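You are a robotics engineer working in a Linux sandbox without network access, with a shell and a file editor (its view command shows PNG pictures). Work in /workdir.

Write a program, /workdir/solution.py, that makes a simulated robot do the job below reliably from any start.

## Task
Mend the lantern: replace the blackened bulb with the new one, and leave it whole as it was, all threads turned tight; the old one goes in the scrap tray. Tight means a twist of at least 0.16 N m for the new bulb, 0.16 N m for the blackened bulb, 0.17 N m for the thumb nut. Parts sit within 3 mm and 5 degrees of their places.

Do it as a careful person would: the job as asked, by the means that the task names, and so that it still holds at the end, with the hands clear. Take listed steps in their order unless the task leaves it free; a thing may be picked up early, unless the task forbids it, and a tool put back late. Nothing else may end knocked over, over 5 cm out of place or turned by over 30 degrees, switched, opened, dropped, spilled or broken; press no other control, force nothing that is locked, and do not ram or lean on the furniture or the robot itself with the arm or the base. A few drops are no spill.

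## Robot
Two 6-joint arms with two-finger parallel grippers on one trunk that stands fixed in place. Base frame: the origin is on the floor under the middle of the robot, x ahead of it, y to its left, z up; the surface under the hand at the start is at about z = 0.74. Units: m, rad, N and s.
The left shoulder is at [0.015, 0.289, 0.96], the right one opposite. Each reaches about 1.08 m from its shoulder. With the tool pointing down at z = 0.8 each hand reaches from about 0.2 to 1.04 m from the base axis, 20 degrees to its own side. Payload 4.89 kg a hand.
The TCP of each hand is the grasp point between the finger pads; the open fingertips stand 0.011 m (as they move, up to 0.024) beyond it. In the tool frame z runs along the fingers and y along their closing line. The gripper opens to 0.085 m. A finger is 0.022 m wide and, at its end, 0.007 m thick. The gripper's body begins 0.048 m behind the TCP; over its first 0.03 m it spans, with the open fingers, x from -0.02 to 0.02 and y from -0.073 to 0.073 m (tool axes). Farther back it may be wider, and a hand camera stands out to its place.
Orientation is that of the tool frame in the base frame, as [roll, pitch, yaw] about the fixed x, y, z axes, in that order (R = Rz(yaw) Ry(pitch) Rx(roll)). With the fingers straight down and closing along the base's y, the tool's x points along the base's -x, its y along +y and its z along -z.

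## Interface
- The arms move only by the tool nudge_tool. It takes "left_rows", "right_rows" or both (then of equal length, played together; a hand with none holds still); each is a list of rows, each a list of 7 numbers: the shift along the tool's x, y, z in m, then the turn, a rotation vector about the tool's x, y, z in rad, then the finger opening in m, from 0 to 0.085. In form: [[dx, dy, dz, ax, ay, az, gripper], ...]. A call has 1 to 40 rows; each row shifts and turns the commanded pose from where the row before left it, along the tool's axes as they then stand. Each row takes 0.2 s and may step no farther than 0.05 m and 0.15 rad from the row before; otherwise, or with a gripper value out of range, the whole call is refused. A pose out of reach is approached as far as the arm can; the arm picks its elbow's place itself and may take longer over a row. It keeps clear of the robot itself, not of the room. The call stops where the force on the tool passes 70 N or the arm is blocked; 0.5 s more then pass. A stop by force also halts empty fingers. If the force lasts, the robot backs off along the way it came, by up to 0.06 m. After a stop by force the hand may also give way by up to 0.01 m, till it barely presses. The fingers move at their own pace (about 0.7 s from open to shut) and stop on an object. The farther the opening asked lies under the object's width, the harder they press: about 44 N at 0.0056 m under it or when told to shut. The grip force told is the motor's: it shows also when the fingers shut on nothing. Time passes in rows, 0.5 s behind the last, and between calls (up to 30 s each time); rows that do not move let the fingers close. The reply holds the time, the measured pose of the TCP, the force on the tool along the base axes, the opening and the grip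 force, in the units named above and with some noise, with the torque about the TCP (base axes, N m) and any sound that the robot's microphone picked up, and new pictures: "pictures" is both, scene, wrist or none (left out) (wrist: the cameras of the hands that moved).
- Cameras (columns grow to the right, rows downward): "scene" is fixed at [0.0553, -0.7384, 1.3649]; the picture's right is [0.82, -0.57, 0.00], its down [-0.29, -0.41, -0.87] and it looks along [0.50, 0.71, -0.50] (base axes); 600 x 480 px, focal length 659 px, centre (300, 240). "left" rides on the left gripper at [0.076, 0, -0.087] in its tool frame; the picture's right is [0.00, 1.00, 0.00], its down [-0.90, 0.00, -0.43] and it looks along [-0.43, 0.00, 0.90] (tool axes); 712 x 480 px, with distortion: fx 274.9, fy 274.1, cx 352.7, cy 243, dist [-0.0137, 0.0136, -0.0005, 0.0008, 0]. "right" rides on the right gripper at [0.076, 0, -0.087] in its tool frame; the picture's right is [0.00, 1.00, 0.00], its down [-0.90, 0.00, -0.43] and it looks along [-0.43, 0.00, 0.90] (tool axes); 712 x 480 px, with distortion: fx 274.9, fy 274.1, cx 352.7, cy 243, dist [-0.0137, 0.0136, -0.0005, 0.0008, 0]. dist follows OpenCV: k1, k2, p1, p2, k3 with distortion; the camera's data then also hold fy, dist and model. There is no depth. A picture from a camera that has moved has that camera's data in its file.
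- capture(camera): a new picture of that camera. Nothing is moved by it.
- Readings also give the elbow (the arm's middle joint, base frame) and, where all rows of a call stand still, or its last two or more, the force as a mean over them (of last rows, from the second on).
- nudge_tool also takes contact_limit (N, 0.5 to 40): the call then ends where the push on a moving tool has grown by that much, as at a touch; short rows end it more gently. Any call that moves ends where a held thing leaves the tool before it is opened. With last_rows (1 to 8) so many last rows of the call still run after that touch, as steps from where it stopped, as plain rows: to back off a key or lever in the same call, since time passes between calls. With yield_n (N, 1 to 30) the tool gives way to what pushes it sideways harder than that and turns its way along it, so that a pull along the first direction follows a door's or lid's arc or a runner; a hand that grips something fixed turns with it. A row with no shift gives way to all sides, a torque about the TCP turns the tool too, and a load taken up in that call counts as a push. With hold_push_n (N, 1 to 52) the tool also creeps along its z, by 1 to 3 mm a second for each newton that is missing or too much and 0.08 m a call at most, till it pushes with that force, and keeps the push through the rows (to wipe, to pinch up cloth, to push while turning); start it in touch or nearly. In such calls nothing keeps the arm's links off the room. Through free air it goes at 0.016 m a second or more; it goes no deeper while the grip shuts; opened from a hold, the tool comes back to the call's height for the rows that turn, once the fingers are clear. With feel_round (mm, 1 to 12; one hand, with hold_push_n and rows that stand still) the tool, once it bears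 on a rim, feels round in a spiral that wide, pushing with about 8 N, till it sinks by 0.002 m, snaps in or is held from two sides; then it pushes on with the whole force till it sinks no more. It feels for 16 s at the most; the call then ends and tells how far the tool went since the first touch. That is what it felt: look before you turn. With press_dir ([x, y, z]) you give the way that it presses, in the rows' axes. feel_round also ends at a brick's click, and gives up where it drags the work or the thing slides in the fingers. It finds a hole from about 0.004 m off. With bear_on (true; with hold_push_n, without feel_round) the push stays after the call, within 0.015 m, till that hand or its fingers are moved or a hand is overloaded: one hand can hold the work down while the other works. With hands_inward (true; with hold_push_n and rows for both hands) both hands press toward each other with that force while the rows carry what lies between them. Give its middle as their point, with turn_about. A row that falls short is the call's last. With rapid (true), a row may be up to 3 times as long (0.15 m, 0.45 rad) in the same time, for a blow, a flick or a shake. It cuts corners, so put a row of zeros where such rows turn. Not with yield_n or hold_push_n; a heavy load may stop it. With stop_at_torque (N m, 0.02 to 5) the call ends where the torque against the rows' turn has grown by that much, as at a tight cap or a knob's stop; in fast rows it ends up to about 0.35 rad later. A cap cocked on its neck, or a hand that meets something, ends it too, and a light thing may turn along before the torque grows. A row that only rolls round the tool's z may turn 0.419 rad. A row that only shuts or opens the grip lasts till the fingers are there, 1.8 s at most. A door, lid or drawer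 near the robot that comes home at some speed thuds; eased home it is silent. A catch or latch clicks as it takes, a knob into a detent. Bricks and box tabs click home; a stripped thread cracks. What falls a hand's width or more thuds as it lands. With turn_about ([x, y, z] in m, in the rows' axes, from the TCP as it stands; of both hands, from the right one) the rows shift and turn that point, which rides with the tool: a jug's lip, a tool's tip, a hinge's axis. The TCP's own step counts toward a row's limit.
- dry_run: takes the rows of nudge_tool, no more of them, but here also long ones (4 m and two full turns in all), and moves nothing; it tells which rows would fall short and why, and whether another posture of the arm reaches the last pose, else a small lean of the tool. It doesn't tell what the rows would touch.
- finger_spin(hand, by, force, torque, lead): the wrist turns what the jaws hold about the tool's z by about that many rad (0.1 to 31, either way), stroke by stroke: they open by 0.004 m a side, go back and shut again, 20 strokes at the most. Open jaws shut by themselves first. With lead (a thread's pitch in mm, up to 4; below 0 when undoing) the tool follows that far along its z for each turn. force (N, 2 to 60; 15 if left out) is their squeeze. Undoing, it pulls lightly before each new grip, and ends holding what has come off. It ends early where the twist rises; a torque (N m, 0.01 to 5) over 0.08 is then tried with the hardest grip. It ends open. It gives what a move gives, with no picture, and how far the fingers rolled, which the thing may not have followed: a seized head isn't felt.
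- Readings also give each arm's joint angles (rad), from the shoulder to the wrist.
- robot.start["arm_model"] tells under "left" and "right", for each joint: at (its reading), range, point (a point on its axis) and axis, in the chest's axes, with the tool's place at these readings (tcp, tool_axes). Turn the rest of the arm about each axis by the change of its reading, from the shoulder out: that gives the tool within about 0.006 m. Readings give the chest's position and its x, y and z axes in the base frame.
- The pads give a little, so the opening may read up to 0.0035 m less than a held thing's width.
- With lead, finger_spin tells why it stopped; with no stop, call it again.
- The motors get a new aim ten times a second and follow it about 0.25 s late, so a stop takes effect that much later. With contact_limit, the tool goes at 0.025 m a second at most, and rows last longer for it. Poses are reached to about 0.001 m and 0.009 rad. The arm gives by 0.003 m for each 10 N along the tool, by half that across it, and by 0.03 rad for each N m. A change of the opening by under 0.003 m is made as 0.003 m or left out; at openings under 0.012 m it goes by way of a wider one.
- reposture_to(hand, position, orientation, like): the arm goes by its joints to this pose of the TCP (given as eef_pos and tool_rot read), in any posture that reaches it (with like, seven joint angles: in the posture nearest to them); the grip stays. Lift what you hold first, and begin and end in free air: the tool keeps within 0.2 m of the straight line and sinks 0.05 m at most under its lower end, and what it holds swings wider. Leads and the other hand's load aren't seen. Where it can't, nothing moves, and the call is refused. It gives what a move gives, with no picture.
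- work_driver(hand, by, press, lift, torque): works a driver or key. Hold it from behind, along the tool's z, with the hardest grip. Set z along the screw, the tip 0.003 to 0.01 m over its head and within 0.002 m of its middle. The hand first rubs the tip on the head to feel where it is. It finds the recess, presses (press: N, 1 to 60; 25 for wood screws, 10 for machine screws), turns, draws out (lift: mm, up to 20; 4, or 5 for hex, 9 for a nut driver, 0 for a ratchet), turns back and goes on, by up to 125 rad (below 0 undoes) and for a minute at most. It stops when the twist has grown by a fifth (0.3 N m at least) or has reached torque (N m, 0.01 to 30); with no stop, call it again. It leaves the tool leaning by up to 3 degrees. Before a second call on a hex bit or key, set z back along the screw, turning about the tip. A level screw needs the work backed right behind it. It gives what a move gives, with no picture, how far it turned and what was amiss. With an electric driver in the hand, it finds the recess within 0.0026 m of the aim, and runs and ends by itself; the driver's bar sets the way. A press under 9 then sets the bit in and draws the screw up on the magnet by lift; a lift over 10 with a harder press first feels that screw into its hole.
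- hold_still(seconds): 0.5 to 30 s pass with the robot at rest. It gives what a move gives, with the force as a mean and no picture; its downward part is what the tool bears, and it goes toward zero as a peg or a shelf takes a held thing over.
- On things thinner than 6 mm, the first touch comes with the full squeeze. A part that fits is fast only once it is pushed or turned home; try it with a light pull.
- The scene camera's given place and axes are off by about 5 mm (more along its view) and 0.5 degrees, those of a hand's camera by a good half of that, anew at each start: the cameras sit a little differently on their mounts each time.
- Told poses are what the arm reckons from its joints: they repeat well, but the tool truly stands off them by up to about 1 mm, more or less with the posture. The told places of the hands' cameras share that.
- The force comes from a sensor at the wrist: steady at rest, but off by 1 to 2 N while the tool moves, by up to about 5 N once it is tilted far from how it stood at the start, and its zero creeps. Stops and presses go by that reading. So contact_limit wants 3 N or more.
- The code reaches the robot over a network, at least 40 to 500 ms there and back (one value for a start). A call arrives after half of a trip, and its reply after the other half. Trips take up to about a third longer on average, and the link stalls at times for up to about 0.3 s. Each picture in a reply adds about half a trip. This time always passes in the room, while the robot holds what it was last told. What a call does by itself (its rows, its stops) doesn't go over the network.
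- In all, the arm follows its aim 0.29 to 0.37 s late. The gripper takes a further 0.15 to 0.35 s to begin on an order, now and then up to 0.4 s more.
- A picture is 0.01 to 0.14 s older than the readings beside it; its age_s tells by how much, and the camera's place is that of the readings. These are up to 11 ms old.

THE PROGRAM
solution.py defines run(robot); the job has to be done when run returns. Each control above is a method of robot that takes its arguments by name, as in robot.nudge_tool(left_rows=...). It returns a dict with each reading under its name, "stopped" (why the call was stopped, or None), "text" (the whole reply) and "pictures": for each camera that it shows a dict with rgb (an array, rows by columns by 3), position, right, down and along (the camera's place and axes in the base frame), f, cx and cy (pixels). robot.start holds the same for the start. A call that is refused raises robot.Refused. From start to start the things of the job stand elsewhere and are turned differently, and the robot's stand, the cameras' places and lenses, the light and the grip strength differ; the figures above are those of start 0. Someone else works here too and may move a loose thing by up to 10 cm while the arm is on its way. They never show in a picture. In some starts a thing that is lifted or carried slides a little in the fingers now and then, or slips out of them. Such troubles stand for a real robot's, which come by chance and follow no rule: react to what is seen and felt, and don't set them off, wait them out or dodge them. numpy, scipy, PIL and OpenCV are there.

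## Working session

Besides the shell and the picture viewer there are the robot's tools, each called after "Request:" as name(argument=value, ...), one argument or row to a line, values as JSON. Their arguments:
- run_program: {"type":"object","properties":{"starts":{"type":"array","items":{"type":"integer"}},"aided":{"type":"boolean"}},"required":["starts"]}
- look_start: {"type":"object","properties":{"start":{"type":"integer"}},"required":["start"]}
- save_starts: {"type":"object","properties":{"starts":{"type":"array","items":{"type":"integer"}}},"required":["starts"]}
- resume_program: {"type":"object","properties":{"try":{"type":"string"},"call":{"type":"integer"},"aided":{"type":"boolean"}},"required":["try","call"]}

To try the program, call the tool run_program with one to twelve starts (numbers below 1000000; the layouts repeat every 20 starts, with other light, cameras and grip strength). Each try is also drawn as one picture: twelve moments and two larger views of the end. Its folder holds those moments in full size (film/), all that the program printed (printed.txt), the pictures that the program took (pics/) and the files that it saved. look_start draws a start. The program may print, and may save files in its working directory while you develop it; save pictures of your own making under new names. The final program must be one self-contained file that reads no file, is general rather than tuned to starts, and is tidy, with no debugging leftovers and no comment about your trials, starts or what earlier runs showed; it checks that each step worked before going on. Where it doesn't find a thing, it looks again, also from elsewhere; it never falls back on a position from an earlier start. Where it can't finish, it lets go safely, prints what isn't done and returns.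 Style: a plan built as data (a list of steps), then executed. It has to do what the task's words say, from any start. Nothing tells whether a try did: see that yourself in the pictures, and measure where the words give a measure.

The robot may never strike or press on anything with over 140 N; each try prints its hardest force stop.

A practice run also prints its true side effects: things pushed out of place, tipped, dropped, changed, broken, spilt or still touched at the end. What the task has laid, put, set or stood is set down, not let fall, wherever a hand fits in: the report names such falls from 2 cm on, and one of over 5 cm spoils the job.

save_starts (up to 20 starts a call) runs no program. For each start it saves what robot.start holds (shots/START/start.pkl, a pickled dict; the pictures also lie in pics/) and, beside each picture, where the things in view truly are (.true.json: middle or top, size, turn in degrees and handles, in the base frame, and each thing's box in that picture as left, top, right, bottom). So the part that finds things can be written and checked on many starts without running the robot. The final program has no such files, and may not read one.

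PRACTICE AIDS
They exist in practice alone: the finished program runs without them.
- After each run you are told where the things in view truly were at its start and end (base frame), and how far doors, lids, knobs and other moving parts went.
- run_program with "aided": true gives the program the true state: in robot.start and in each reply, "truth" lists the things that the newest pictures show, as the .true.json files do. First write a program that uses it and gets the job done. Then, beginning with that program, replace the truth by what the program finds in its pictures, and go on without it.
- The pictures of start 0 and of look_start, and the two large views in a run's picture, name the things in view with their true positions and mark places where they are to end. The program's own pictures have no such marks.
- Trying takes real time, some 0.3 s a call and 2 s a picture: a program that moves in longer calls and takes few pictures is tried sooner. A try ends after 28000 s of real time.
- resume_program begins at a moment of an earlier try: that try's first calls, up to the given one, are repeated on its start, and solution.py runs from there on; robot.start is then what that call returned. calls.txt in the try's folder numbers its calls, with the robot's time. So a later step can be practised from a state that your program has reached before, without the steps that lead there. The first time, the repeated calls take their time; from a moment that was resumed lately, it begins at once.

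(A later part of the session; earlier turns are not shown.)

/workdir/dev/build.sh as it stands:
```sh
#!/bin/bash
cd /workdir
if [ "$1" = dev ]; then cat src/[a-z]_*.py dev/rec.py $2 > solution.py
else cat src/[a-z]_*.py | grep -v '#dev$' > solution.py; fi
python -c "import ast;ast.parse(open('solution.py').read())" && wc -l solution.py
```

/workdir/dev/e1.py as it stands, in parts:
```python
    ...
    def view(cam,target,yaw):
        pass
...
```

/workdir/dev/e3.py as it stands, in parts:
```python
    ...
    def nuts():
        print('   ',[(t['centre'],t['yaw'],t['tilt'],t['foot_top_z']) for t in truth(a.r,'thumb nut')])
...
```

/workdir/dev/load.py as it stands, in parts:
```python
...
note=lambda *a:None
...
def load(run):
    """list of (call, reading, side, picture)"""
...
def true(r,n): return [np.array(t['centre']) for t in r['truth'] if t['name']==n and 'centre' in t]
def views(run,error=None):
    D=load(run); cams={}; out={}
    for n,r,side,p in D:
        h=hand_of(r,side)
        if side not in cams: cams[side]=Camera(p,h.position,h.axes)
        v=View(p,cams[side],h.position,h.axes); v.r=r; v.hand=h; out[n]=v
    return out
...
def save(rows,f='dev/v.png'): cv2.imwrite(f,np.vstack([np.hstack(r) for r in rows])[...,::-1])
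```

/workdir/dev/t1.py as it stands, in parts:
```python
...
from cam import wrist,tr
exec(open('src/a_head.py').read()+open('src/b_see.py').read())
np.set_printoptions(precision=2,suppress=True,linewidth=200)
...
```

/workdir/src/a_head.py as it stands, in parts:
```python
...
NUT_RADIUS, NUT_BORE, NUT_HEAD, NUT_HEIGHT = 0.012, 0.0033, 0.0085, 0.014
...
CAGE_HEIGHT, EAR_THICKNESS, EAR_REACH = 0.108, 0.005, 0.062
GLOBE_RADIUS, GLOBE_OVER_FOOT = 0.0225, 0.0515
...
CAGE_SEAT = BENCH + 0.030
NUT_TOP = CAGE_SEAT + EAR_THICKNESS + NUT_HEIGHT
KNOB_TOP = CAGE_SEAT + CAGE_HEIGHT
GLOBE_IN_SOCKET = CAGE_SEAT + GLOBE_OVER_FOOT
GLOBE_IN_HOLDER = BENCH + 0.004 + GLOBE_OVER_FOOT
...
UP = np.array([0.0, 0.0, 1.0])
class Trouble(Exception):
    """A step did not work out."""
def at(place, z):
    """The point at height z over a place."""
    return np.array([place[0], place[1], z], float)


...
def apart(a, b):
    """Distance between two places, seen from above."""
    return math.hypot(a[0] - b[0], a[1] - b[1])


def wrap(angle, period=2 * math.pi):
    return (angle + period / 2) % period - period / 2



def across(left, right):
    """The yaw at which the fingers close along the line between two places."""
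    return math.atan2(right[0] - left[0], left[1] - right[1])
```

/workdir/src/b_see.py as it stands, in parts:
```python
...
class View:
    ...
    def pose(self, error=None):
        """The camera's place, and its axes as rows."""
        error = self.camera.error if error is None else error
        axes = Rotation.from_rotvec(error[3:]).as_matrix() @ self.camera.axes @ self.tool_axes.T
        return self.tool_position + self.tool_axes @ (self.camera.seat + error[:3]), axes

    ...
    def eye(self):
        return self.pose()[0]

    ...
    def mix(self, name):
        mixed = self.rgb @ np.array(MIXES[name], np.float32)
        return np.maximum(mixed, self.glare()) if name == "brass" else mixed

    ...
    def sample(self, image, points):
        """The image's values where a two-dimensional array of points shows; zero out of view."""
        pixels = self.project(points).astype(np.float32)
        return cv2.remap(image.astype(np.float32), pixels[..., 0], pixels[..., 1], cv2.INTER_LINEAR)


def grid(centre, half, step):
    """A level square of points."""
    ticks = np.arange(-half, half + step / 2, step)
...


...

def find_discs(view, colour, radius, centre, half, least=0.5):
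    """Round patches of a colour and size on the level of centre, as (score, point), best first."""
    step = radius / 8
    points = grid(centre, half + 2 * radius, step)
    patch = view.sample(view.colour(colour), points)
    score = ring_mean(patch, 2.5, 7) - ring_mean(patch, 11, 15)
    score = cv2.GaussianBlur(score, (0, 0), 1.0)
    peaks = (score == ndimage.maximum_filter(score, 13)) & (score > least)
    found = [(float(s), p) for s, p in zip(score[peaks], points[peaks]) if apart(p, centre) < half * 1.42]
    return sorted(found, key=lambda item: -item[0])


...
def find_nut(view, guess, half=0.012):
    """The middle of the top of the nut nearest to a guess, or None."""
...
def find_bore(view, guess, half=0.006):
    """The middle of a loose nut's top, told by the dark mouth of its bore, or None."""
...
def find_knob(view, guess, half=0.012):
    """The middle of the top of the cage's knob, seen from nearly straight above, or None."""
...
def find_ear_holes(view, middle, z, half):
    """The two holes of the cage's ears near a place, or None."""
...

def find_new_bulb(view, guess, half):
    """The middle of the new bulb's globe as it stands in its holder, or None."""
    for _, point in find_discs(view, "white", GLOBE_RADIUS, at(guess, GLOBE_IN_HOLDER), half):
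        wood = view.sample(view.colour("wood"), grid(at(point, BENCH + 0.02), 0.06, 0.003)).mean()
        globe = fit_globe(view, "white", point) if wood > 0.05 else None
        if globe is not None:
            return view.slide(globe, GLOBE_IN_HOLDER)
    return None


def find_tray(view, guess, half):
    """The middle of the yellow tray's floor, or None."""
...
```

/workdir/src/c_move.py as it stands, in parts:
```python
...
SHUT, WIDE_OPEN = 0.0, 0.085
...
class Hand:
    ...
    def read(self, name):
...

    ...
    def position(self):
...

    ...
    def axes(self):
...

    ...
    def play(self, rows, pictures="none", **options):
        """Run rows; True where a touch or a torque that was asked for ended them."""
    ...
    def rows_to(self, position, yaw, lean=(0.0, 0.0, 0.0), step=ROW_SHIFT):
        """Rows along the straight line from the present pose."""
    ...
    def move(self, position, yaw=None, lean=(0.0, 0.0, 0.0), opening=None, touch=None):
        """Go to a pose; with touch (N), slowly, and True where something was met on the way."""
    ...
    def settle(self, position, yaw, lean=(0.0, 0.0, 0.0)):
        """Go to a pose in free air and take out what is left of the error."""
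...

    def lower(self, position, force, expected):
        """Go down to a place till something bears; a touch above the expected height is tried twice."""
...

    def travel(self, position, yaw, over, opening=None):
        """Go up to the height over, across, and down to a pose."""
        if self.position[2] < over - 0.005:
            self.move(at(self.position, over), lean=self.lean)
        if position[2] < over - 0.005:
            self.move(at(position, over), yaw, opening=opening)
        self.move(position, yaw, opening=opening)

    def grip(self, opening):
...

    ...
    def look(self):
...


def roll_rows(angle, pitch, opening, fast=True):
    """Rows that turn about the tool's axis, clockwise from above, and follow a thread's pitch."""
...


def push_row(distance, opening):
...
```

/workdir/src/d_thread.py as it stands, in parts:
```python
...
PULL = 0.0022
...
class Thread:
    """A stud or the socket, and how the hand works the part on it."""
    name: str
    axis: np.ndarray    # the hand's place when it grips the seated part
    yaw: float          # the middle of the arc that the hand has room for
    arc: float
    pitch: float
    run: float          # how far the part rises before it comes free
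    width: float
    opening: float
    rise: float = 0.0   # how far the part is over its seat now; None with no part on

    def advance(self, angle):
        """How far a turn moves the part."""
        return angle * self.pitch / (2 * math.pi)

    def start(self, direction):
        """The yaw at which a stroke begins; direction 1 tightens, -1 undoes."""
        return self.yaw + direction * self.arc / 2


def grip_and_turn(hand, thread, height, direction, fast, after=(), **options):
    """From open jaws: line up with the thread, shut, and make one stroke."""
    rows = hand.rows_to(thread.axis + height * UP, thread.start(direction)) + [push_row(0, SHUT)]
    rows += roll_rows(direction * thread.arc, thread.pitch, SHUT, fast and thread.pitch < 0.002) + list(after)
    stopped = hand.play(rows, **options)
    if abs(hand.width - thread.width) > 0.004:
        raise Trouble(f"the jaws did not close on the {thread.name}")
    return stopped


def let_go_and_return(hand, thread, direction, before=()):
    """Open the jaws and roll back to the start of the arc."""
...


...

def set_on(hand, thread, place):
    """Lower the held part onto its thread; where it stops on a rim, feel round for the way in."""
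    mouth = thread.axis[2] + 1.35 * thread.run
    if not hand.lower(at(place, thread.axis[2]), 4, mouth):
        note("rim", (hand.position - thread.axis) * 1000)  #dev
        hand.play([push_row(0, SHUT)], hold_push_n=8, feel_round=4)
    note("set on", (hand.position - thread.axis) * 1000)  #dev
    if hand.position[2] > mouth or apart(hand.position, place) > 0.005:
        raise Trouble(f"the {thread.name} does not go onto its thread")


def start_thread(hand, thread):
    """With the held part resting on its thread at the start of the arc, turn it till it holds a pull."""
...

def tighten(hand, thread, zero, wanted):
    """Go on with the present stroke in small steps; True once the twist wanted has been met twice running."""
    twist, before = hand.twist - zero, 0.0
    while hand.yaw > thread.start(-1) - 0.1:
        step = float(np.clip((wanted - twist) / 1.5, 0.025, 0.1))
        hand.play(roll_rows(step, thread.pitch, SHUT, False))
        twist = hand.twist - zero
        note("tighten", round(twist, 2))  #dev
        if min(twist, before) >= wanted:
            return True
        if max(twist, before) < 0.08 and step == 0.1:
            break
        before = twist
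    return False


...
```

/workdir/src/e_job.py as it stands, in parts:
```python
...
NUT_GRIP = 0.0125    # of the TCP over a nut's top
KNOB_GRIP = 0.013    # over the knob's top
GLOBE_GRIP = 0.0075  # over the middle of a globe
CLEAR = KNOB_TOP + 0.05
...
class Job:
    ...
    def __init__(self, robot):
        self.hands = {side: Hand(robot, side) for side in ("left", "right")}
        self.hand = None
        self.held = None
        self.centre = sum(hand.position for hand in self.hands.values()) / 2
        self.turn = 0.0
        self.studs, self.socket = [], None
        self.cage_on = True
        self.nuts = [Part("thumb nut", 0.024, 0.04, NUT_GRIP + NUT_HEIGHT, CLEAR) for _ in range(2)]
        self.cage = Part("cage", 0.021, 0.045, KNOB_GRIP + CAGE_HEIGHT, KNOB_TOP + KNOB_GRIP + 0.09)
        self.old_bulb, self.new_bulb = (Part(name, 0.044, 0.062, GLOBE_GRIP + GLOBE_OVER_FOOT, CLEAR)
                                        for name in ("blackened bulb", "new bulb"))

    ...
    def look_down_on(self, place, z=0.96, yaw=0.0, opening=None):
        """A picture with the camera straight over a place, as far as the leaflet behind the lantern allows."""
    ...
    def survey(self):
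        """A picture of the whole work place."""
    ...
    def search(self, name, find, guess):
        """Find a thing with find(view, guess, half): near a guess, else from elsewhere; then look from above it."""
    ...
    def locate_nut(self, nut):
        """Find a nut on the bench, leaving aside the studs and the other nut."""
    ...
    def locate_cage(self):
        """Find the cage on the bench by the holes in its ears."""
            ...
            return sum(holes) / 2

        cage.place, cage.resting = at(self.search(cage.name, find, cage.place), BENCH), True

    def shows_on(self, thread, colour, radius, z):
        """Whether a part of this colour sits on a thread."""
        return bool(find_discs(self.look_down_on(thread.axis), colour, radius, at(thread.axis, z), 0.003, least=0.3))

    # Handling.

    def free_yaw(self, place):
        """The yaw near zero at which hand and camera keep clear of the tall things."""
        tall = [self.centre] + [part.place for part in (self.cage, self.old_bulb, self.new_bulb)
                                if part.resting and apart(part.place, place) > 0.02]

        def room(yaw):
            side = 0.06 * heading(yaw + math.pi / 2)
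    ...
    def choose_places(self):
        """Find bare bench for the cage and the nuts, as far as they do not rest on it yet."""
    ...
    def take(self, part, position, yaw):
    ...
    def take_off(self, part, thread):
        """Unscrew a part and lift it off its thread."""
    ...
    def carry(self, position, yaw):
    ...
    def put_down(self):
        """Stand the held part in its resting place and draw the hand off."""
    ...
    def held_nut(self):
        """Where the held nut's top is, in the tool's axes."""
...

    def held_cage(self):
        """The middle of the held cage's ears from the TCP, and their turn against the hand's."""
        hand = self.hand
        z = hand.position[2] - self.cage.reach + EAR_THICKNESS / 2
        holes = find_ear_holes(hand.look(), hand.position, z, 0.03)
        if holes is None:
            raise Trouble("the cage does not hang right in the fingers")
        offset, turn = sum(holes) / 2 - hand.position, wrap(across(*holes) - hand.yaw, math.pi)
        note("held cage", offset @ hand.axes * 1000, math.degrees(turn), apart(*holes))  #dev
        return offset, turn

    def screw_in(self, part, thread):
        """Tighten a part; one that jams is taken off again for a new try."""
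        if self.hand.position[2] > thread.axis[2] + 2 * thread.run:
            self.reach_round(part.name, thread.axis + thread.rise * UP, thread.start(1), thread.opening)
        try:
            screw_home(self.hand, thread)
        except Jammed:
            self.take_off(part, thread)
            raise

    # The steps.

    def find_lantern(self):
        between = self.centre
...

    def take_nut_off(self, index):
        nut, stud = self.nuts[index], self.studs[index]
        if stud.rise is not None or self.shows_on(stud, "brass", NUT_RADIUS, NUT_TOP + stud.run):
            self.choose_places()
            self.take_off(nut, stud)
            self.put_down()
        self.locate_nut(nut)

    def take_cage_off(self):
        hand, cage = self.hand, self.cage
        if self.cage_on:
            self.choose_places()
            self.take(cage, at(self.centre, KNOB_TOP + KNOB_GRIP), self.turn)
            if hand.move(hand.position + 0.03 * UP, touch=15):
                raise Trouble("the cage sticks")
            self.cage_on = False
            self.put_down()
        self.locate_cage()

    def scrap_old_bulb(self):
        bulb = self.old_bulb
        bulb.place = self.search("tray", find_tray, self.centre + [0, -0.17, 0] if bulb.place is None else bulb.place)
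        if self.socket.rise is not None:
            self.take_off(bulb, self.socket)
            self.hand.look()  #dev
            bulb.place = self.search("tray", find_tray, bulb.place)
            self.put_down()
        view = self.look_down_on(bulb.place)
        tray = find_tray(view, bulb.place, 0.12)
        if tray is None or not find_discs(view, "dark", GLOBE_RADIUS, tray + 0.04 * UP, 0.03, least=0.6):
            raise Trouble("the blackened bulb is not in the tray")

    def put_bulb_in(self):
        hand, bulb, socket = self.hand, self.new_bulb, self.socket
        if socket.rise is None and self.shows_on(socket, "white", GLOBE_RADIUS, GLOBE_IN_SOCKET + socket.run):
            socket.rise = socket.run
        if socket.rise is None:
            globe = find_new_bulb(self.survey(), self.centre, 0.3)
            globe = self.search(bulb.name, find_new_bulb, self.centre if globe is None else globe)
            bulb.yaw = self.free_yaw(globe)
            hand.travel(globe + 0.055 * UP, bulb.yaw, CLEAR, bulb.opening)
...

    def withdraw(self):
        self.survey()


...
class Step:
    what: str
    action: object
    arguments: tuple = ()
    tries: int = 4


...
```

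View /workdir/dev/v.png

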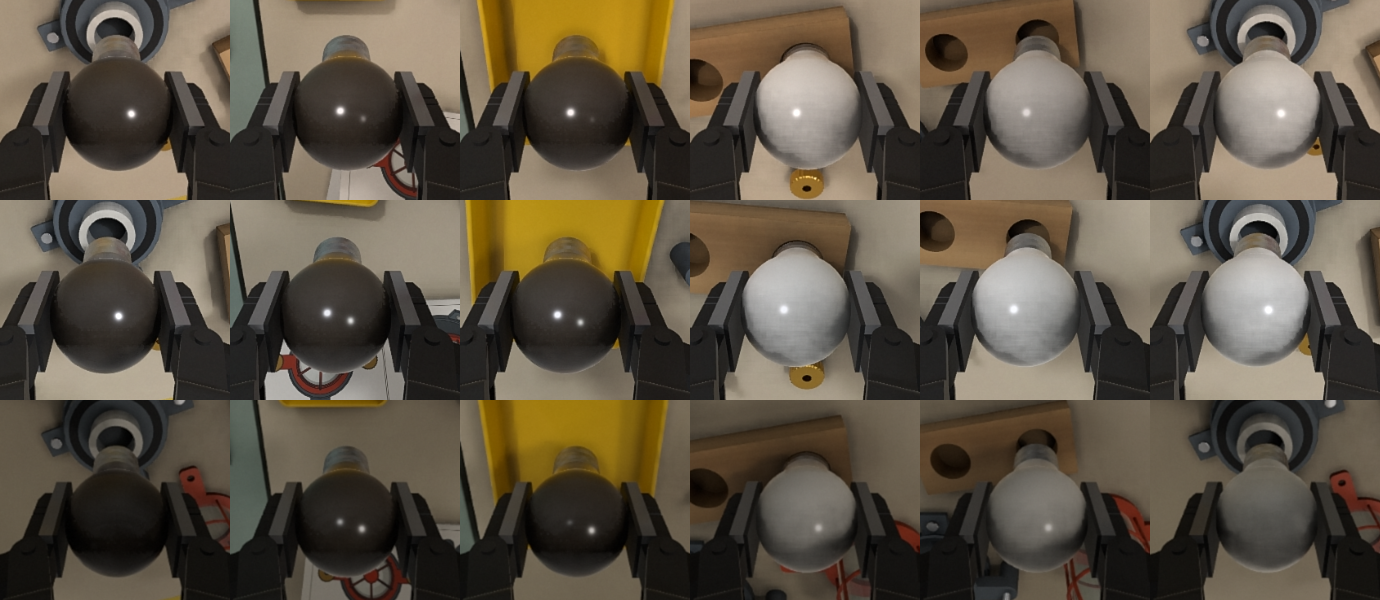

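```bash
cd /workdir && python - <<'E'
p='src/b_see.py'; s=open(p).read()
s=s.replace('''def find_new_bulb(''','''def trace_globe(view, guess, spans):
    """The middle of the globe whose outline shows best; spans are three vectors that bound the search."""
    image = np.log(cv2.GaussianBlur(view.rgb, (0, 0), 0.8) + 0.08)
    angles = np.linspace(0, 2 * math.pi, 60, endpoint=False)
    best = np.array(guess, float)
    for scale, count in ((1.0, 25), (0.12, 9), (0.04, 9)):
        ticks = [np.linspace(-scale, scale, count if np.linalg.norm(span) > 0.003 else 5) for span in spans]
        centres = best + np.stack(np.meshgrid(*ticks), -1).reshape(-1, 3) @ np.array(spans)
        rays = centres - view.eye
        distance = np.linalg.norm(rays, axis=1, keepdims=True)
        sideways = np.cross(rays, view.pose()[1][1])
        sideways /= np.linalg.norm(sideways, axis=1, keepdims=True)
        upward = np.cross(rays / distance, sideways)
        outward = sideways[:, None] * np.cos(angles)[:, None] + upward[:, None] * np.sin(angles)[:, None]
        radius = (GLOBE_RADIUS / np.sqrt(1 - (GLOBE_RADIUS / distance) ** 2))[..., None]
        pixel = distance[..., None] / view.picture["f"] * (1.5 if scale == 1 else 1.0)
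        inside, outside = (view.sample(image, centres[:, None] + outward * (radius + side * pixel)) for side in (-1, 1))
        score = np.sqrt(np.linalg.norm(inside - outside, axis=-1)).mean(1)
        best = centres[score.argmax()]
    return best


def find_new_bulb(''')
open(p,'w').write(s)
E
cat > dev/t10.py <<'E'
exec(open('/workdir/dev/load.py').read())
for run in ('010_start21','010_start22','010_start23'):
    V=views(run); vs=list(V.values()); log=open(f'runs/{run}/log.txt').read()
    vs[1].camera.error=np.array(re.findall(r'calibrated.*\[(.*)\]\n',log)[0].split(),float)
    for n,v in V.items():
        if 0.04<v.hand.width<0.047 and v.hand.read('grasp_force')>10:
            h=v.hand; t0=time.time()
            g=trace_globe(v,h.position-GLOBE_GRIP*UP+[.003,0,.004],h.axes.T*[[0.012],[0.001],[0.012]])
            t=min(true(v.r,'new bulb')+true(v.r,'blackened bulb'),key=lambda c:np.linalg.norm(c-h.position))+0.0145*UP
            print(run[-2:],n,(g-h.position)@h.axes*1000,(t-h.position)@h.axes*1000,round(time.time()-t0,2))
E
python dev/t10.py
```

```text
21 237 [ 3.29 -1.65  5.49] [0.35 0.07 6.2 ] 0.04
21 240 [-1.16  0.59  7.06] [0.5  0.71 7.  ] 0.04
21 243 [-1.49  0.42  7.85] [0.07 0.4  6.9 ] 0.04
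21 260 [-0.52  0.65  7.26] [-0.6   0.01  7.7 ] 0.04
21 262 [-1.01  0.42  8.49] [0.08 0.29 8.1 ] 0.04
21 269 [ 1.94 -1.64  7.26] [-0.88  0.45  8.2 ] 0.04
22 235 [-5.21 -1.63 10.5 ] [-1.12  0.44  6.4 ] 0.03
22 238 [-2.25 -0.15  6.73] [-1.42  0.62  5.99] 0.03
22 241 [-2.87 -0.36  7.75] [-1.48  0.58  6.21] 0.03
22 258 [ 0.25 -0.08  7.79] [0.92 0.81 8.  ] 0.03
22 260 [-1.51 -0.41 13.79] [0.62 0.43 8.5 ] 0.03
22 267 [ 2.15 -2.13  8.26] [-0.3   0.11  8.5 ] 0.03
23 238 [-6.8  -1.64 13.86] [-0.01  0.22  5.9 ] 0.03
23 241 [-1.98  0.42  6.63] [ 0.63 -0.21  5.6 ] 0.02
23 244 [-2.4   0.16  7.78] [-0.09  0.49  6.2 ] 0.03
23 261 [0.53 0.16 7.23] [ 0.51 -0.23  7.8 ] 0.03
23 263 [0.35 0.12 7.37] [0.77 0.22 7.7 ] 0.02
23 270 [ 2.92 -1.64  7.98] [0.55 0.33 8.1 ] 0.03
```

```bash
cd /workdir && cat > dev/t11.py <<'E'
exec(open('/workdir/dev/load.py').read())
row=[]
for run,ns in (('010_start21',(260,269)),('010_start22',(260,267)),('010_start23',(263,270))):
    V=views(run); vs=list(V.values()); log=open(f'runs/{run}/log.txt').read()
    vs[1].camera.error=np.array(re.findall(r'calibrated.*\[(.*)\]\n',log)[0].split(),float)
    for n in ns:
        v=V[n]; h=v.hand; c=h.position-0.008*UP
        ray=c-v.eye; d=np.linalg.norm(ray); a=np.cross(ray,v.pose()[1][1]); a/=np.linalg.norm(a); b=np.cross(ray/d,a)
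        ang=np.linspace(0,2*np.pi,360); rr=np.linspace(0.016,0.030,140)
        P=c+(a*np.cos(ang)[:,None]+b*np.sin(ang)[:,None])[None]*rr[:,None,None]
        im=np.clip(v.sample(v.rgb,P)**0.7*190,0,255).astype(np.uint8)
        k=int((0.0225/np.sqrt(1-(0.0225/d)**2)-0.016)/0.0001); im[k,::6]=(255,0,0)
        row.append(cv2.resize(im,None,fx=1.9,fy=1.6))
save([row[0:2],row[2:4],row[4:6]])
E
python dev/t11.py
```

```text
(no output)
```

View /workdir/dev/v.png

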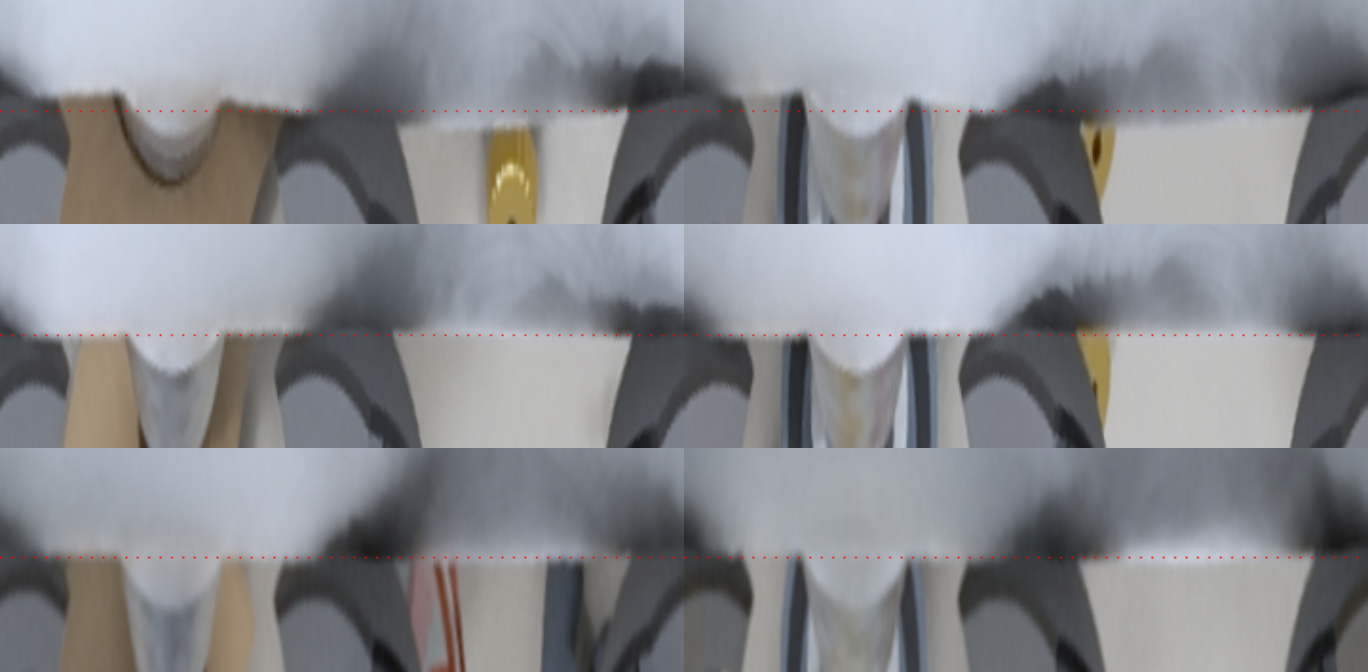

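```bash
cd /workdir && python - <<'E'
p='src/b_see.py'; s=open(p).read()
a=s.index('def trace_globe'); b=s.index('def find_new_bulb')
s=s[:a]+'''def trace_held_globe(view, guess):
    """The middle of a globe between the fingers, by those arcs of its outline that the pads do not shade."""
    red, green, blue = cv2.split(np.log(cv2.GaussianBlur(view.rgb, (0, 0), 0.9) + 0.05))
    image = np.dstack([green, 5 * (blue - red)])
    angles = np.radians(np.concatenate([np.arange(26, 58, 2), np.arange(124, 156, 2), np.arange(222, 320, 3)]))
    best = np.array(guess, float)
    for span in (0.01, 0.0012):
        ticks = np.linspace(-span, span, 41)
        centres = best + np.stack(np.meshgrid(ticks, 0.0, ticks), -1).reshape(-1, 3) @ view.tool_axes.T
        rays = centres - view.eye
        distance = np.linalg.norm(rays, axis=1, keepdims=True)
        sideways = np.cross(rays, view.pose()[1][1])
        sideways /= np.linalg.norm(sideways, axis=1, keepdims=True)
        upward = np.cross(rays / distance, sideways)
        outward = sideways[:, None] * np.cos(angles)[:, None] + upward[:, None] * np.sin(angles)[:, None]
        radius = (GLOBE_RADIUS / np.sqrt(1 - (GLOBE_RADIUS / distance) ** 2))[..., None]
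        inside, outside = (view.sample(image, centres[:, None] + outward * (radius + gap)) for gap in (-0.0006, 0.0006))
        best = centres[np.sqrt(np.linalg.norm(inside - outside, axis=-1)).mean(1).argmax()]
    return best


'''+s[b:]
open(p,'w').write(s)
E
sed -i 's/g=trace_globe(.*/g=trace_held_globe(v,h.position-GLOBE_GRIP*UP+[.003,0,.004])/' dev/t10.py; python dev/t10.py
```

```text
21 237 [-8.87 -2.81 -6.27] [0.35 0.07 6.2 ] 0.04
21 240 [-0.74  0.01  6.86] [0.5  0.71 7.  ] 0.03
21 243 [-1.75 -0.    7.91] [0.07 0.4  6.9 ] 0.03
21 260 [0.12 0.01 6.38] [-0.6   0.01  7.7 ] 0.03
21 262 [-0.51 -0.    7.43] [0.08 0.29 8.1 ] 0.03
21 269 [-11.    -2.8   -6.62] [-0.88  0.45  8.2 ] 0.03
22 235 [-7.89 -2.79 -7.4 ] [-1.12  0.44  6.4 ] 0.02
22 238 [-1.81  0.01  6.29] [-1.42  0.62  5.99] 0.02
22 241 [-1.97 -0.02  6.81] [-1.48  0.58  6.21] 0.02
22 258 [0.63 0.   7.27] [0.92 0.81 8.  ] 0.02
22 260 [0.33 0.01 7.87] [0.62 0.43 8.5 ] 0.02
22 267 [-10.25  -2.79  -7.7 ] [-0.3   0.11  8.5 ] 0.02
23 238 [-4.88 -2.8  -7.58] [-0.01  0.22  5.9 ] 0.02
23 241 [-0.98 -0.    5.83] [ 0.63 -0.21  5.6 ] 0.02
23 244 [ 0.06 -0.    5.94] [-0.09  0.49  6.2 ] 0.02
23 261 [ 0.95 -0.    6.83] [ 0.51 -0.23  7.8 ] 0.02
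23 263 [0.85 0.02 6.81] [0.77 0.22 7.7 ] 0.02
23 270 [-8.88 -2.8  -7.46] [0.55 0.33 8.1 ] 0.02
```

```bash
cd /workdir && cat > dev/t10.py <<'E'
exec(open('/workdir/dev/load.py').read())
for run in ('010_start21','010_start22','010_start23'):
    V=views(run); vs=list(V.values()); log=open(f'runs/{run}/log.txt').read()
    vs[1].camera.error=np.array(re.findall(r'calibrated.*\[(.*)\]\n',log)[0].split(),float)
    for n,v in V.items():
        if 0.04<v.hand.width<0.047 and v.hand.read('grasp_force')>10 and n>250:
            h=v.hand; t=min(true(v.r,'new bulb')+true(v.r,'blackened bulb'),key=lambda c:np.linalg.norm(c-h.position))+0.0145*UP
            print(run[-2:],n,*[(trace_held_globe(v,h.position+h.axes@[dx,0,.0075+dz])-h.position)@h.axes*1000 for dx,dz in ((0,0),(.006,0),(-.006,0),(0,-.006),(0,.006))],(t-h.position)@h.axes*1000)
E
python dev/t10.py
```

```text
21 260 [ 0.06 -0.    6.38] [0.06 0.   6.38] [0.06 0.   6.38] [0.06 0.   6.38] [0.06 0.   6.38] [-0.6   0.01  7.7 ]
21 262 [-0.44  0.    7.32] [-0.44  0.    7.32] [-0.44  0.    7.32] [-0.44  0.    7.32] [-0.44  0.    7.32] [0.08 0.29 8.1 ]
21 269 [-0.56  0.    7.5 ] [-0.56  0.    7.5 ] [-0.56  0.    7.5 ] [-0.56  0.    7.5 ] [-0.56  0.    7.5 ] [-0.88  0.45  8.2 ]
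22 258 [0.62 0.   7.26] [0.62 0.   7.26] [0.62 0.   7.26] [0.62 0.   7.26] [0.62 0.   7.26] [0.92 0.81 8.  ]
22 260 [ 0.32 -0.    7.86] [ 0.32 -0.    7.86] [0.32 0.   7.86] [0.32 0.   7.86] [ 0.32 -0.    7.86] [0.62 0.43 8.5 ]
22 267 [ 0.24 -0.    8.08] [ 0.24 -0.    8.08] [ 0.24 -0.    8.08] [ 0.24 -0.    8.08] [ 0.24 -0.    8.08] [-0.3   0.11  8.5 ]
23 261 [ 0.88 -0.    6.88] [ 0.88 -0.    6.88] [ 0.88 -0.    6.88] [ 0.88 -0.    6.88] [ 0.88 -0.    6.88] [ 0.51 -0.23  7.8 ]
23 263 [ 0.74 -0.    6.88] [ 0.74 -0.    6.88] [ 0.74 -0.    6.88] [ 0.74 -0.    6.88] [ 0.74 -0.    6.88] [0.77 0.22 7.7 ]
23 270 [0.68 0.   7.06] [0.68 0.   7.06] [0.68 0.   7.06] [0.68 0.   7.06] [0.68 0.   7.06] [0.55 0.33 8.1 ]
```

```bash
cd /workdir && python - <<'E'
p='src/b_see.py'; s=open(p).read()
s=s.replace('''def find_discs(''','''def triangulate(views, points):
    """The point nearest to the lines of sight through points found in several views."""
    rays = [(point - view.eye) / np.linalg.norm(point - view.eye) for view, point in zip(views, points)]
    flatten = [np.eye(3) - np.outer(ray, ray) for ray in rays]
    return np.linalg.solve(sum(flatten), sum(matrix @ view.eye for matrix, view in zip(flatten, views)))


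def find_discs(''')
open(p,'w').write(s)

p='src/c_move.py'; s=open(p).read()
s=s.replace('''    def travel(''','''    def insert(self, position, mouth):
        """Lower the held part into a fit, feeling round where it stops on a rim; True once it is under the mouth."""
        if not self.lower(position, 5, mouth):
            note("rim", (self.position - position) * 1000)  #dev
            self.play([push_row(0, SHUT)], hold_push_n=8, feel_round=4)
        note("inserted", (self.position - position) * 1000)  #dev
        return self.position[2] <= mouth and apart(self.position, position) < 0.005

    def travel(''')
open(p,'w').write(s)

p='src/d_thread.py'; s=open(p).read()
a=s.index('def set_on'); b=s.index('def tighten')
s=s[:a]+'''def start_thread(hand, thread, seated):
    """Set the held part on its thread and turn it till it holds a pull; seated is the hand's place with it home."""
    hand.settle(seated + (thread.run + 0.015) * UP, thread.start(1))
    if not hand.insert(seated, seated[2] + 1.35 * thread.run):
        raise Trouble(f"the {thread.name} does not go onto its thread")
    for _ in range(math.ceil(3 * math.pi / thread.arc)):
        pivot = (at(thread.axis, hand.position[2]) - hand.position) @ hand.axes
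        hand.play([push_row(0.001, SHUT), *roll_rows(thread.arc, thread.pitch, SHUT, False)],
                  stop_at_torque=0.2, turn_about=[float(value) for value in pivot * (np.linalg.norm(pivot) > 0.001)])
        pressed = hand.position[2]
        hand.play([push_row(-0.001 - PULL, SHUT)])
        caught = hand.position[2] - pressed < PULL / 2
        note("start_thread", pressed - thread.axis[2], hand.position[2] - pressed, caught)  #dev
        let_go_and_return(hand, thread, 1, before=[push_row(PULL, SHUT)])
        if caught:
            thread.rise = thread.run - thread.advance(thread.arc)
            return
        hand.play(hand.rows_to(thread.axis + thread.run * UP, thread.start(1)) + [push_row(0, SHUT)])
    raise Trouble(f"the {thread.name} does not catch its thread")


'''+s[b:]
s=s.replace('''    if abs(hand.width - thread.width) > 0.004:
        raise''','''    if abs(hand.width - thread.width) > 0.004:
        thread.rise = None
        raise''')
s=s.replace("rise: float = 0.0   # how far the part is over its seat now; None with no part on","rise: float = 0.0   # how far the part is over its seat now; None where no part is known to be on")
open(p,'w').write(s)

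p='src/e_job.py'; s=open(p).read()
s=s.replace('''        self.cage_on = True
''','')
a=s.index('    def shows_on'); b=s.index('    # Handling.')
s=s[:a]+'''    def nut_is_on(self, stud):
        view = self.look_down_on(stud.axis)
        return bool(find_discs(view, "brass", NUT_RADIUS, at(stud.axis, NUT_TOP + stud.run), 0.003, least=0.3))

    def bulb_in_socket(self):
        """Which bulb is in the socket, if any: bare, it shows as a white ring round a dark hole."""
        view = self.look_down_on(self.centre)
        points = grid(at(self.centre, SOCKET_TOP), 0.02, 0.001)
        light, out = view.sample(view.mix("light"), points), np.linalg.norm(points - points[20, 20], axis=-1)
        core, ring = np.median(light[out < 0.008]), np.median(light[(out > 0.016) & (out < 0.019)])
        note("socket", core, ring)  #dev
        return self.new_bulb if core > 0.55 else self.old_bulb if ring < 0.55 else None

    def knob_over_lantern(self):
        """The top of the cage's knob, from two pictures, if the cage is on the lantern."""
        guess = at(self.centre, KNOB_TOP)
        views = [self.look_down_on(guess + [0, aside, 0]) for aside in (-0.03, 0.03)]
        points = [find_knob(view, guess, 0.025) for view in views]
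        if points[0] is None or points[1] is None:
            return None
        knob = triangulate(views, points)
        note("knob", (knob - guess) * 1000)  #dev
        return knob if -0.012 < knob[2] - KNOB_TOP < 0.04 else None

    def cage_is_seated(self):
        knob = self.knob_over_lantern()
        return knob is not None and apart(knob, self.centre) < 0.002 and knob[2] < KNOB_TOP + 0.004

'''+s[b:]
a=s.index('    def held_cage'); b=s.index('    def screw_in')
s=s[:a]+'''    def held_cage(self):
        """The middle of the held cage's foot from the TCP, and its turn against the hand's.

        Where the cage has slid along the fingers, the apparent spacing of its ears tells by how much.
        """
        hand = self.hand
        view = hand.look()
        holes = find_ear_holes(view, hand.position, hand.position[2] - self.cage.reach + EAR_THICKNESS / 2, 0.03)
        if holes is None:
            raise Trouble("the cage does not hang right in the fingers")
        scale = 2 * EAR_REACH / apart(*holes)
        middle = view.eye + (sum(holes) / 2 - view.eye) * (scale if abs(scale - 1) > 0.008 else 1)
        offset, turn = middle - EAR_THICKNESS / 2 * UP - hand.position, wrap(across(*holes) - hand.yaw, math.pi)
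        note("held cage", offset @ hand.axes * 1000, math.degrees(turn), apart(*holes))  #dev
        return offset, turn

    def held_bulb(self):
        """The middle of the held globe from the TCP."""
        hand = self.hand
        offset = trace_held_globe(hand.look(), hand.position - GLOBE_GRIP * UP) - hand.position
        note("held bulb", offset @ hand.axes * 1000)  #dev
        return offset

'''+s[b:]
a=s.index('    def take_nut_off'); b=s.index('    def withdraw')
s=s[:a]+'''    def take_nut_off(self, index):
        nut, stud = self.nuts[index], self.studs[index]
        if stud.rise is not None or self.nut_is_on(stud):
            self.choose_places()
            self.take_off(nut, stud)
            self.put_down()
        self.locate_nut(nut)

    def take_cage_off(self):
        hand, cage = self.hand, self.cage
        knob = None if cage.resting else self.knob_over_lantern()
        if knob is not None:
            self.choose_places()
            if np.linalg.norm(knob - at(self.centre, KNOB_TOP)) < 0.004:
                knob = at(self.centre, KNOB_TOP)
            self.take(cage, knob + KNOB_GRIP * UP, self.turn)
            if hand.move(hand.position + 0.03 * UP, touch=15):
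                raise Trouble("the cage sticks")
            self.put_down()
        self.locate_cage()

    def scrap_old_bulb(self):
        bulb = self.old_bulb
        bulb.place = self.search("tray", find_tray, self.centre + [0, -0.17, 0] if bulb.place is None else bulb.place)
        if self.socket.rise is not None or self.bulb_in_socket() is bulb:
            self.take_off(bulb, self.socket)
            self.hand.look()  #dev
            bulb.place = self.search("tray", find_tray, bulb.place)
            self.put_down()
        view = self.look_down_on(bulb.place)
        tray = find_tray(view, bulb.place, 0.12)
        if tray is None or not find_discs(view, "dark", GLOBE_RADIUS, tray + 0.04 * UP, 0.03, least=0.6):
            raise Trouble("the blackened bulb is not in the tray")

    def put_bulb_in(self):
        hand, bulb, socket = self.hand, self.new_bulb, self.socket
        if socket.rise is None and self.bulb_in_socket() is bulb:
            socket.rise = socket.run
        if socket.rise is None:
            globe = find_new_bulb(self.survey(), self.centre, 0.3)
            globe = self.search(bulb.name, find_new_bulb, self.centre if globe is None else globe)
            bulb.yaw = self.free_yaw(globe)
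            hand.travel(globe + 0.055 * UP, bulb.yaw, CLEAR, bulb.opening)
            globe = find_new_bulb(hand.look(), globe, 0.01)
            if globe is None:
                raise Trouble("the new bulb is not where it was")
            bulb.place = globe - GLOBE_OVER_FOOT * UP
            self.take(bulb, globe + GLOBE_GRIP * UP, bulb.yaw)
            self.held_bulb()  #dev
            self.carry(socket.axis + 0.035 * UP, socket.start(1))
            start_thread(hand, socket, at(self.centre, GLOBE_IN_SOCKET) - self.held_bulb())
            self.held = None
        self.screw_in(bulb, socket)
        if self.bulb_in_socket() is not bulb:
            raise Trouble("the new bulb does not show in the socket")

    def put_cage_on(self):
        hand, cage = self.hand, self.cage
        seat = at(self.centre, CAGE_SEAT)
        if not cage.resting and self.cage_is_seated():
            return
        self.take_cage_off()
        self.take(cage, cage.place + cage.reach * UP, cage.yaw)
        self.carry(at(self.centre, cage.over), self.turn)
        for height in (0.07, 0.03, 0.024):
            offset, turn = self.held_cage()
            hand.settle(seat - offset + height * UP, self.turn - turn)
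        if not hand.insert(seat - offset - 0.004 * UP, seat[2] - offset[2] + 0.003):
            raise Trouble("the cage does not go down over the studs")
        hand.grip(cage.opening)
        self.held = None
        if not self.cage_is_seated():
            raise Trouble("the cage does not sit right")

    def put_nut_on(self, index):
        hand, nut, stud = self.hand, self.nuts[index], self.studs[index]
        if stud.rise is None and not nut.resting and self.nut_is_on(stud):
            stud.rise = stud.run
        if stud.rise is None:
            self.locate_nut(nut)
            top, nut.yaw = nut.place + NUT_HEIGHT * UP, self.free_yaw(nut.place)
            hand.travel(top + 0.04 * UP, nut.yaw, CLEAR, nut.opening)
            top = find_bore(hand.look(), top)
            if top is None:
                raise Trouble("the nut is not where it was")
            self.take(nut, top + NUT_GRIP * UP, nut.yaw)
            taken = self.held_nut()
            self.carry(stud.axis + 0.028 * UP, stud.start(1))
            offset = self.held_nut()
            if np.linalg.norm(offset - taken) > 0.001:
                raise Trouble("the nut slid in the fingers")
            start_thread(hand, stud, at(stud.axis, NUT_TOP) - hand.axes @ offset)
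            self.held = None
        self.screw_in(nut, stud)
        hand.move(stud.axis + 0.03 * UP, stud.yaw)
        top = find_nut(hand.look(), at(stud.axis, NUT_TOP))
        note("nut on", None if top is None else (top - stud.axis) * 1000)  #dev
        if top is not None and apart(top, stud.axis) > 0.0015:
            self.take_off(nut, stud)
            raise Trouble("the nut stands over its seat")

'''+s[b:]
s=s.replace("    tries: int = 4","    tries: int = 5")
open(p,'w').write(s)
p='src/a_head.py'; s=open(p).read()
s=s.replace('''GLOBE_IN_SOCKET =''','''SOCKET_TOP = CAGE_SEAT + 0.02
GLOBE_IN_SOCKET =''')
open(p,'w').write(s)
E
cat > dev/t12.py <<'E'
exec(open('/workdir/dev/load.py').read())
for run in ('012_start44','012_start45','012_start46','012_start47','010_start21','010_start23'):
    V=views(run); vs=list(V.values()); log=open(f'runs/{run}/log.txt').read()
    vs[-1].camera.error=np.array(re.findall(r'calibrated.*\[(.*)\]\n',log)[0].split(),float)
    L=true(vs[1].r,'caged glass')[0]
    for n,view in V.items():
        if apart(view.eye,L)<0.09 and n>200 and view.eye[2]>1 and view.hand.read('grasp_force')<10:
            points = grid(at(L, SOCKET_TOP), 0.02, 0.001)
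            light, out = view.sample(view.mix("light"), points), np.linalg.norm(points - points[20, 20], axis=-1)
            print(run[-2:],n,round(apart(view.eye,L),3),np.array([np.median(light[(out>=r)&(out<r+.002)]) for r in np.arange(0,.024,.002)]))
E
python dev/t12.py; dev/build.sh dev
```

```text
44 233 0.001 [0.22 0.22 0.19 0.16 0.13 0.1  0.62 1.16 1.16 0.56 0.43 0.47]
45 235 0.004 [0.25 0.25 0.24 0.22 0.18 0.16 0.56 1.28 1.26 0.6  0.47 0.51]
46 235 0.004 [0.2  0.18 0.17 0.15 0.13 0.09 0.41 1.06 1.06 0.4  0.4  0.44]
47 234 0.004 [0.29 0.27 0.26 0.24 0.2  0.17 0.65 1.41 1.41 0.63 0.52 0.57]
21 323 0.074 [1.24 1.23 1.23 1.22 1.22 1.21 1.2  1.18 1.16 1.13 1.09 0.86]
21 348 0.072 [0.9  0.9  0.92 0.91 0.88 0.86 0.86 0.85 0.81 0.79 0.65 0.71]
23 366 0.082 [1.04 1.05 1.04 1.04 1.02 1.01 0.99 0.98 0.96 0.93 0.86 0.78]
23 391 0.081 [0.54 0.65 0.76 0.76 0.75 0.73 0.73 0.7  0.67 0.65 0.62 0.6 ]
1207 solution.py
```

```bash
cd /workdir && python - <<'E'
p='src/e_job.py'; s=open(p).read()
s=s.replace('''    def bulb_in_socket(self):
        """Which bulb is in the socket, if any: bare, it shows as a white ring round a dark hole."""''','''    def socket_is_bare(self):
        """Whether the socket shows as a white ring round a dark hole."""''')
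s=s.replace("(out > 0.016) & (out < 0.019)","(out > 0.014) & (out < 0.0175)")
s=s.replace("return self.new_bulb if core > 0.55 else self.old_bulb if ring < 0.55 else None","return ring > 2.2 * core")
s=s.replace("self.socket.rise is not None or self.bulb_in_socket() is bulb:","self.socket.rise is not None or not self.socket_is_bare():")
s=s.replace("socket.rise is None and self.bulb_in_socket() is bulb:","socket.rise is None and not self.socket_is_bare():")
s=s.replace("if self.bulb_in_socket() is not bulb:","if self.socket_is_bare():")
open(p,'w').write(s)
E
dev/build.sh dev
cat > dev/lint.py <<'E'
import ast,builtins,sys,symtable
src=open('/workdir/solution.py').read(); t=symtable.symtable(src,'s','exec'); top={s.get_name() for s in t.get_symbols() if s.is_assigned() or s.is_imported() or s.is_namespace()}
used=set()
def walk(t):
    for s in t.get_symbols():
        if s.is_referenced() and (s.is_global() or t.get_type()=='module'):
            used.add(s.get_name())
            if s.get_name() not in top and not hasattr(builtins,s.get_name()): print('undefined',s.get_name(),'in',t.get_name())
    for c in t.get_children(): walk(c)
walk(t); print('unused',sorted(top-used))
tree=ast.parse(src); defs={n.name for c in ast.walk(tree) if isinstance(c,ast.ClassDef) for n in c.body if isinstance(n,ast.FunctionDef)}
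attrs={n.attr for n in ast.walk(tree) if isinstance(n,ast.Attribute)}
stores={n.attr for n in ast.walk(tree) if isinstance(n,ast.Attribute) and isinstance(n.ctx,ast.Store)}|{n.target.id for n in ast.walk(tree) if isinstance(n,ast.AnnAssign)}
print('unused methods',sorted(d for d in defs-attrs if d[:2]!='__'))
print('unknown attrs',sorted({n.attr for n in ast.walk(tree) if isinstance(n,ast.Attribute) and isinstance(n.value,ast.Name) and n.value.id in('self','hand','view','job','part','thread','Job')}-defs-stores))
print('long lines',[i+1 for i,l in enumerate(src.split('\n')) if len(l)>120][:20])
E
python dev/lint.py
```

```text
1207 solution.py
unused []
unused methods []
unknown attrs ['HALF', 'STEP']
long lines [239, 268, 295, 766, 998, 999, 1163, 1184, 1187, 1188, 1196, 1197, 1199]
```

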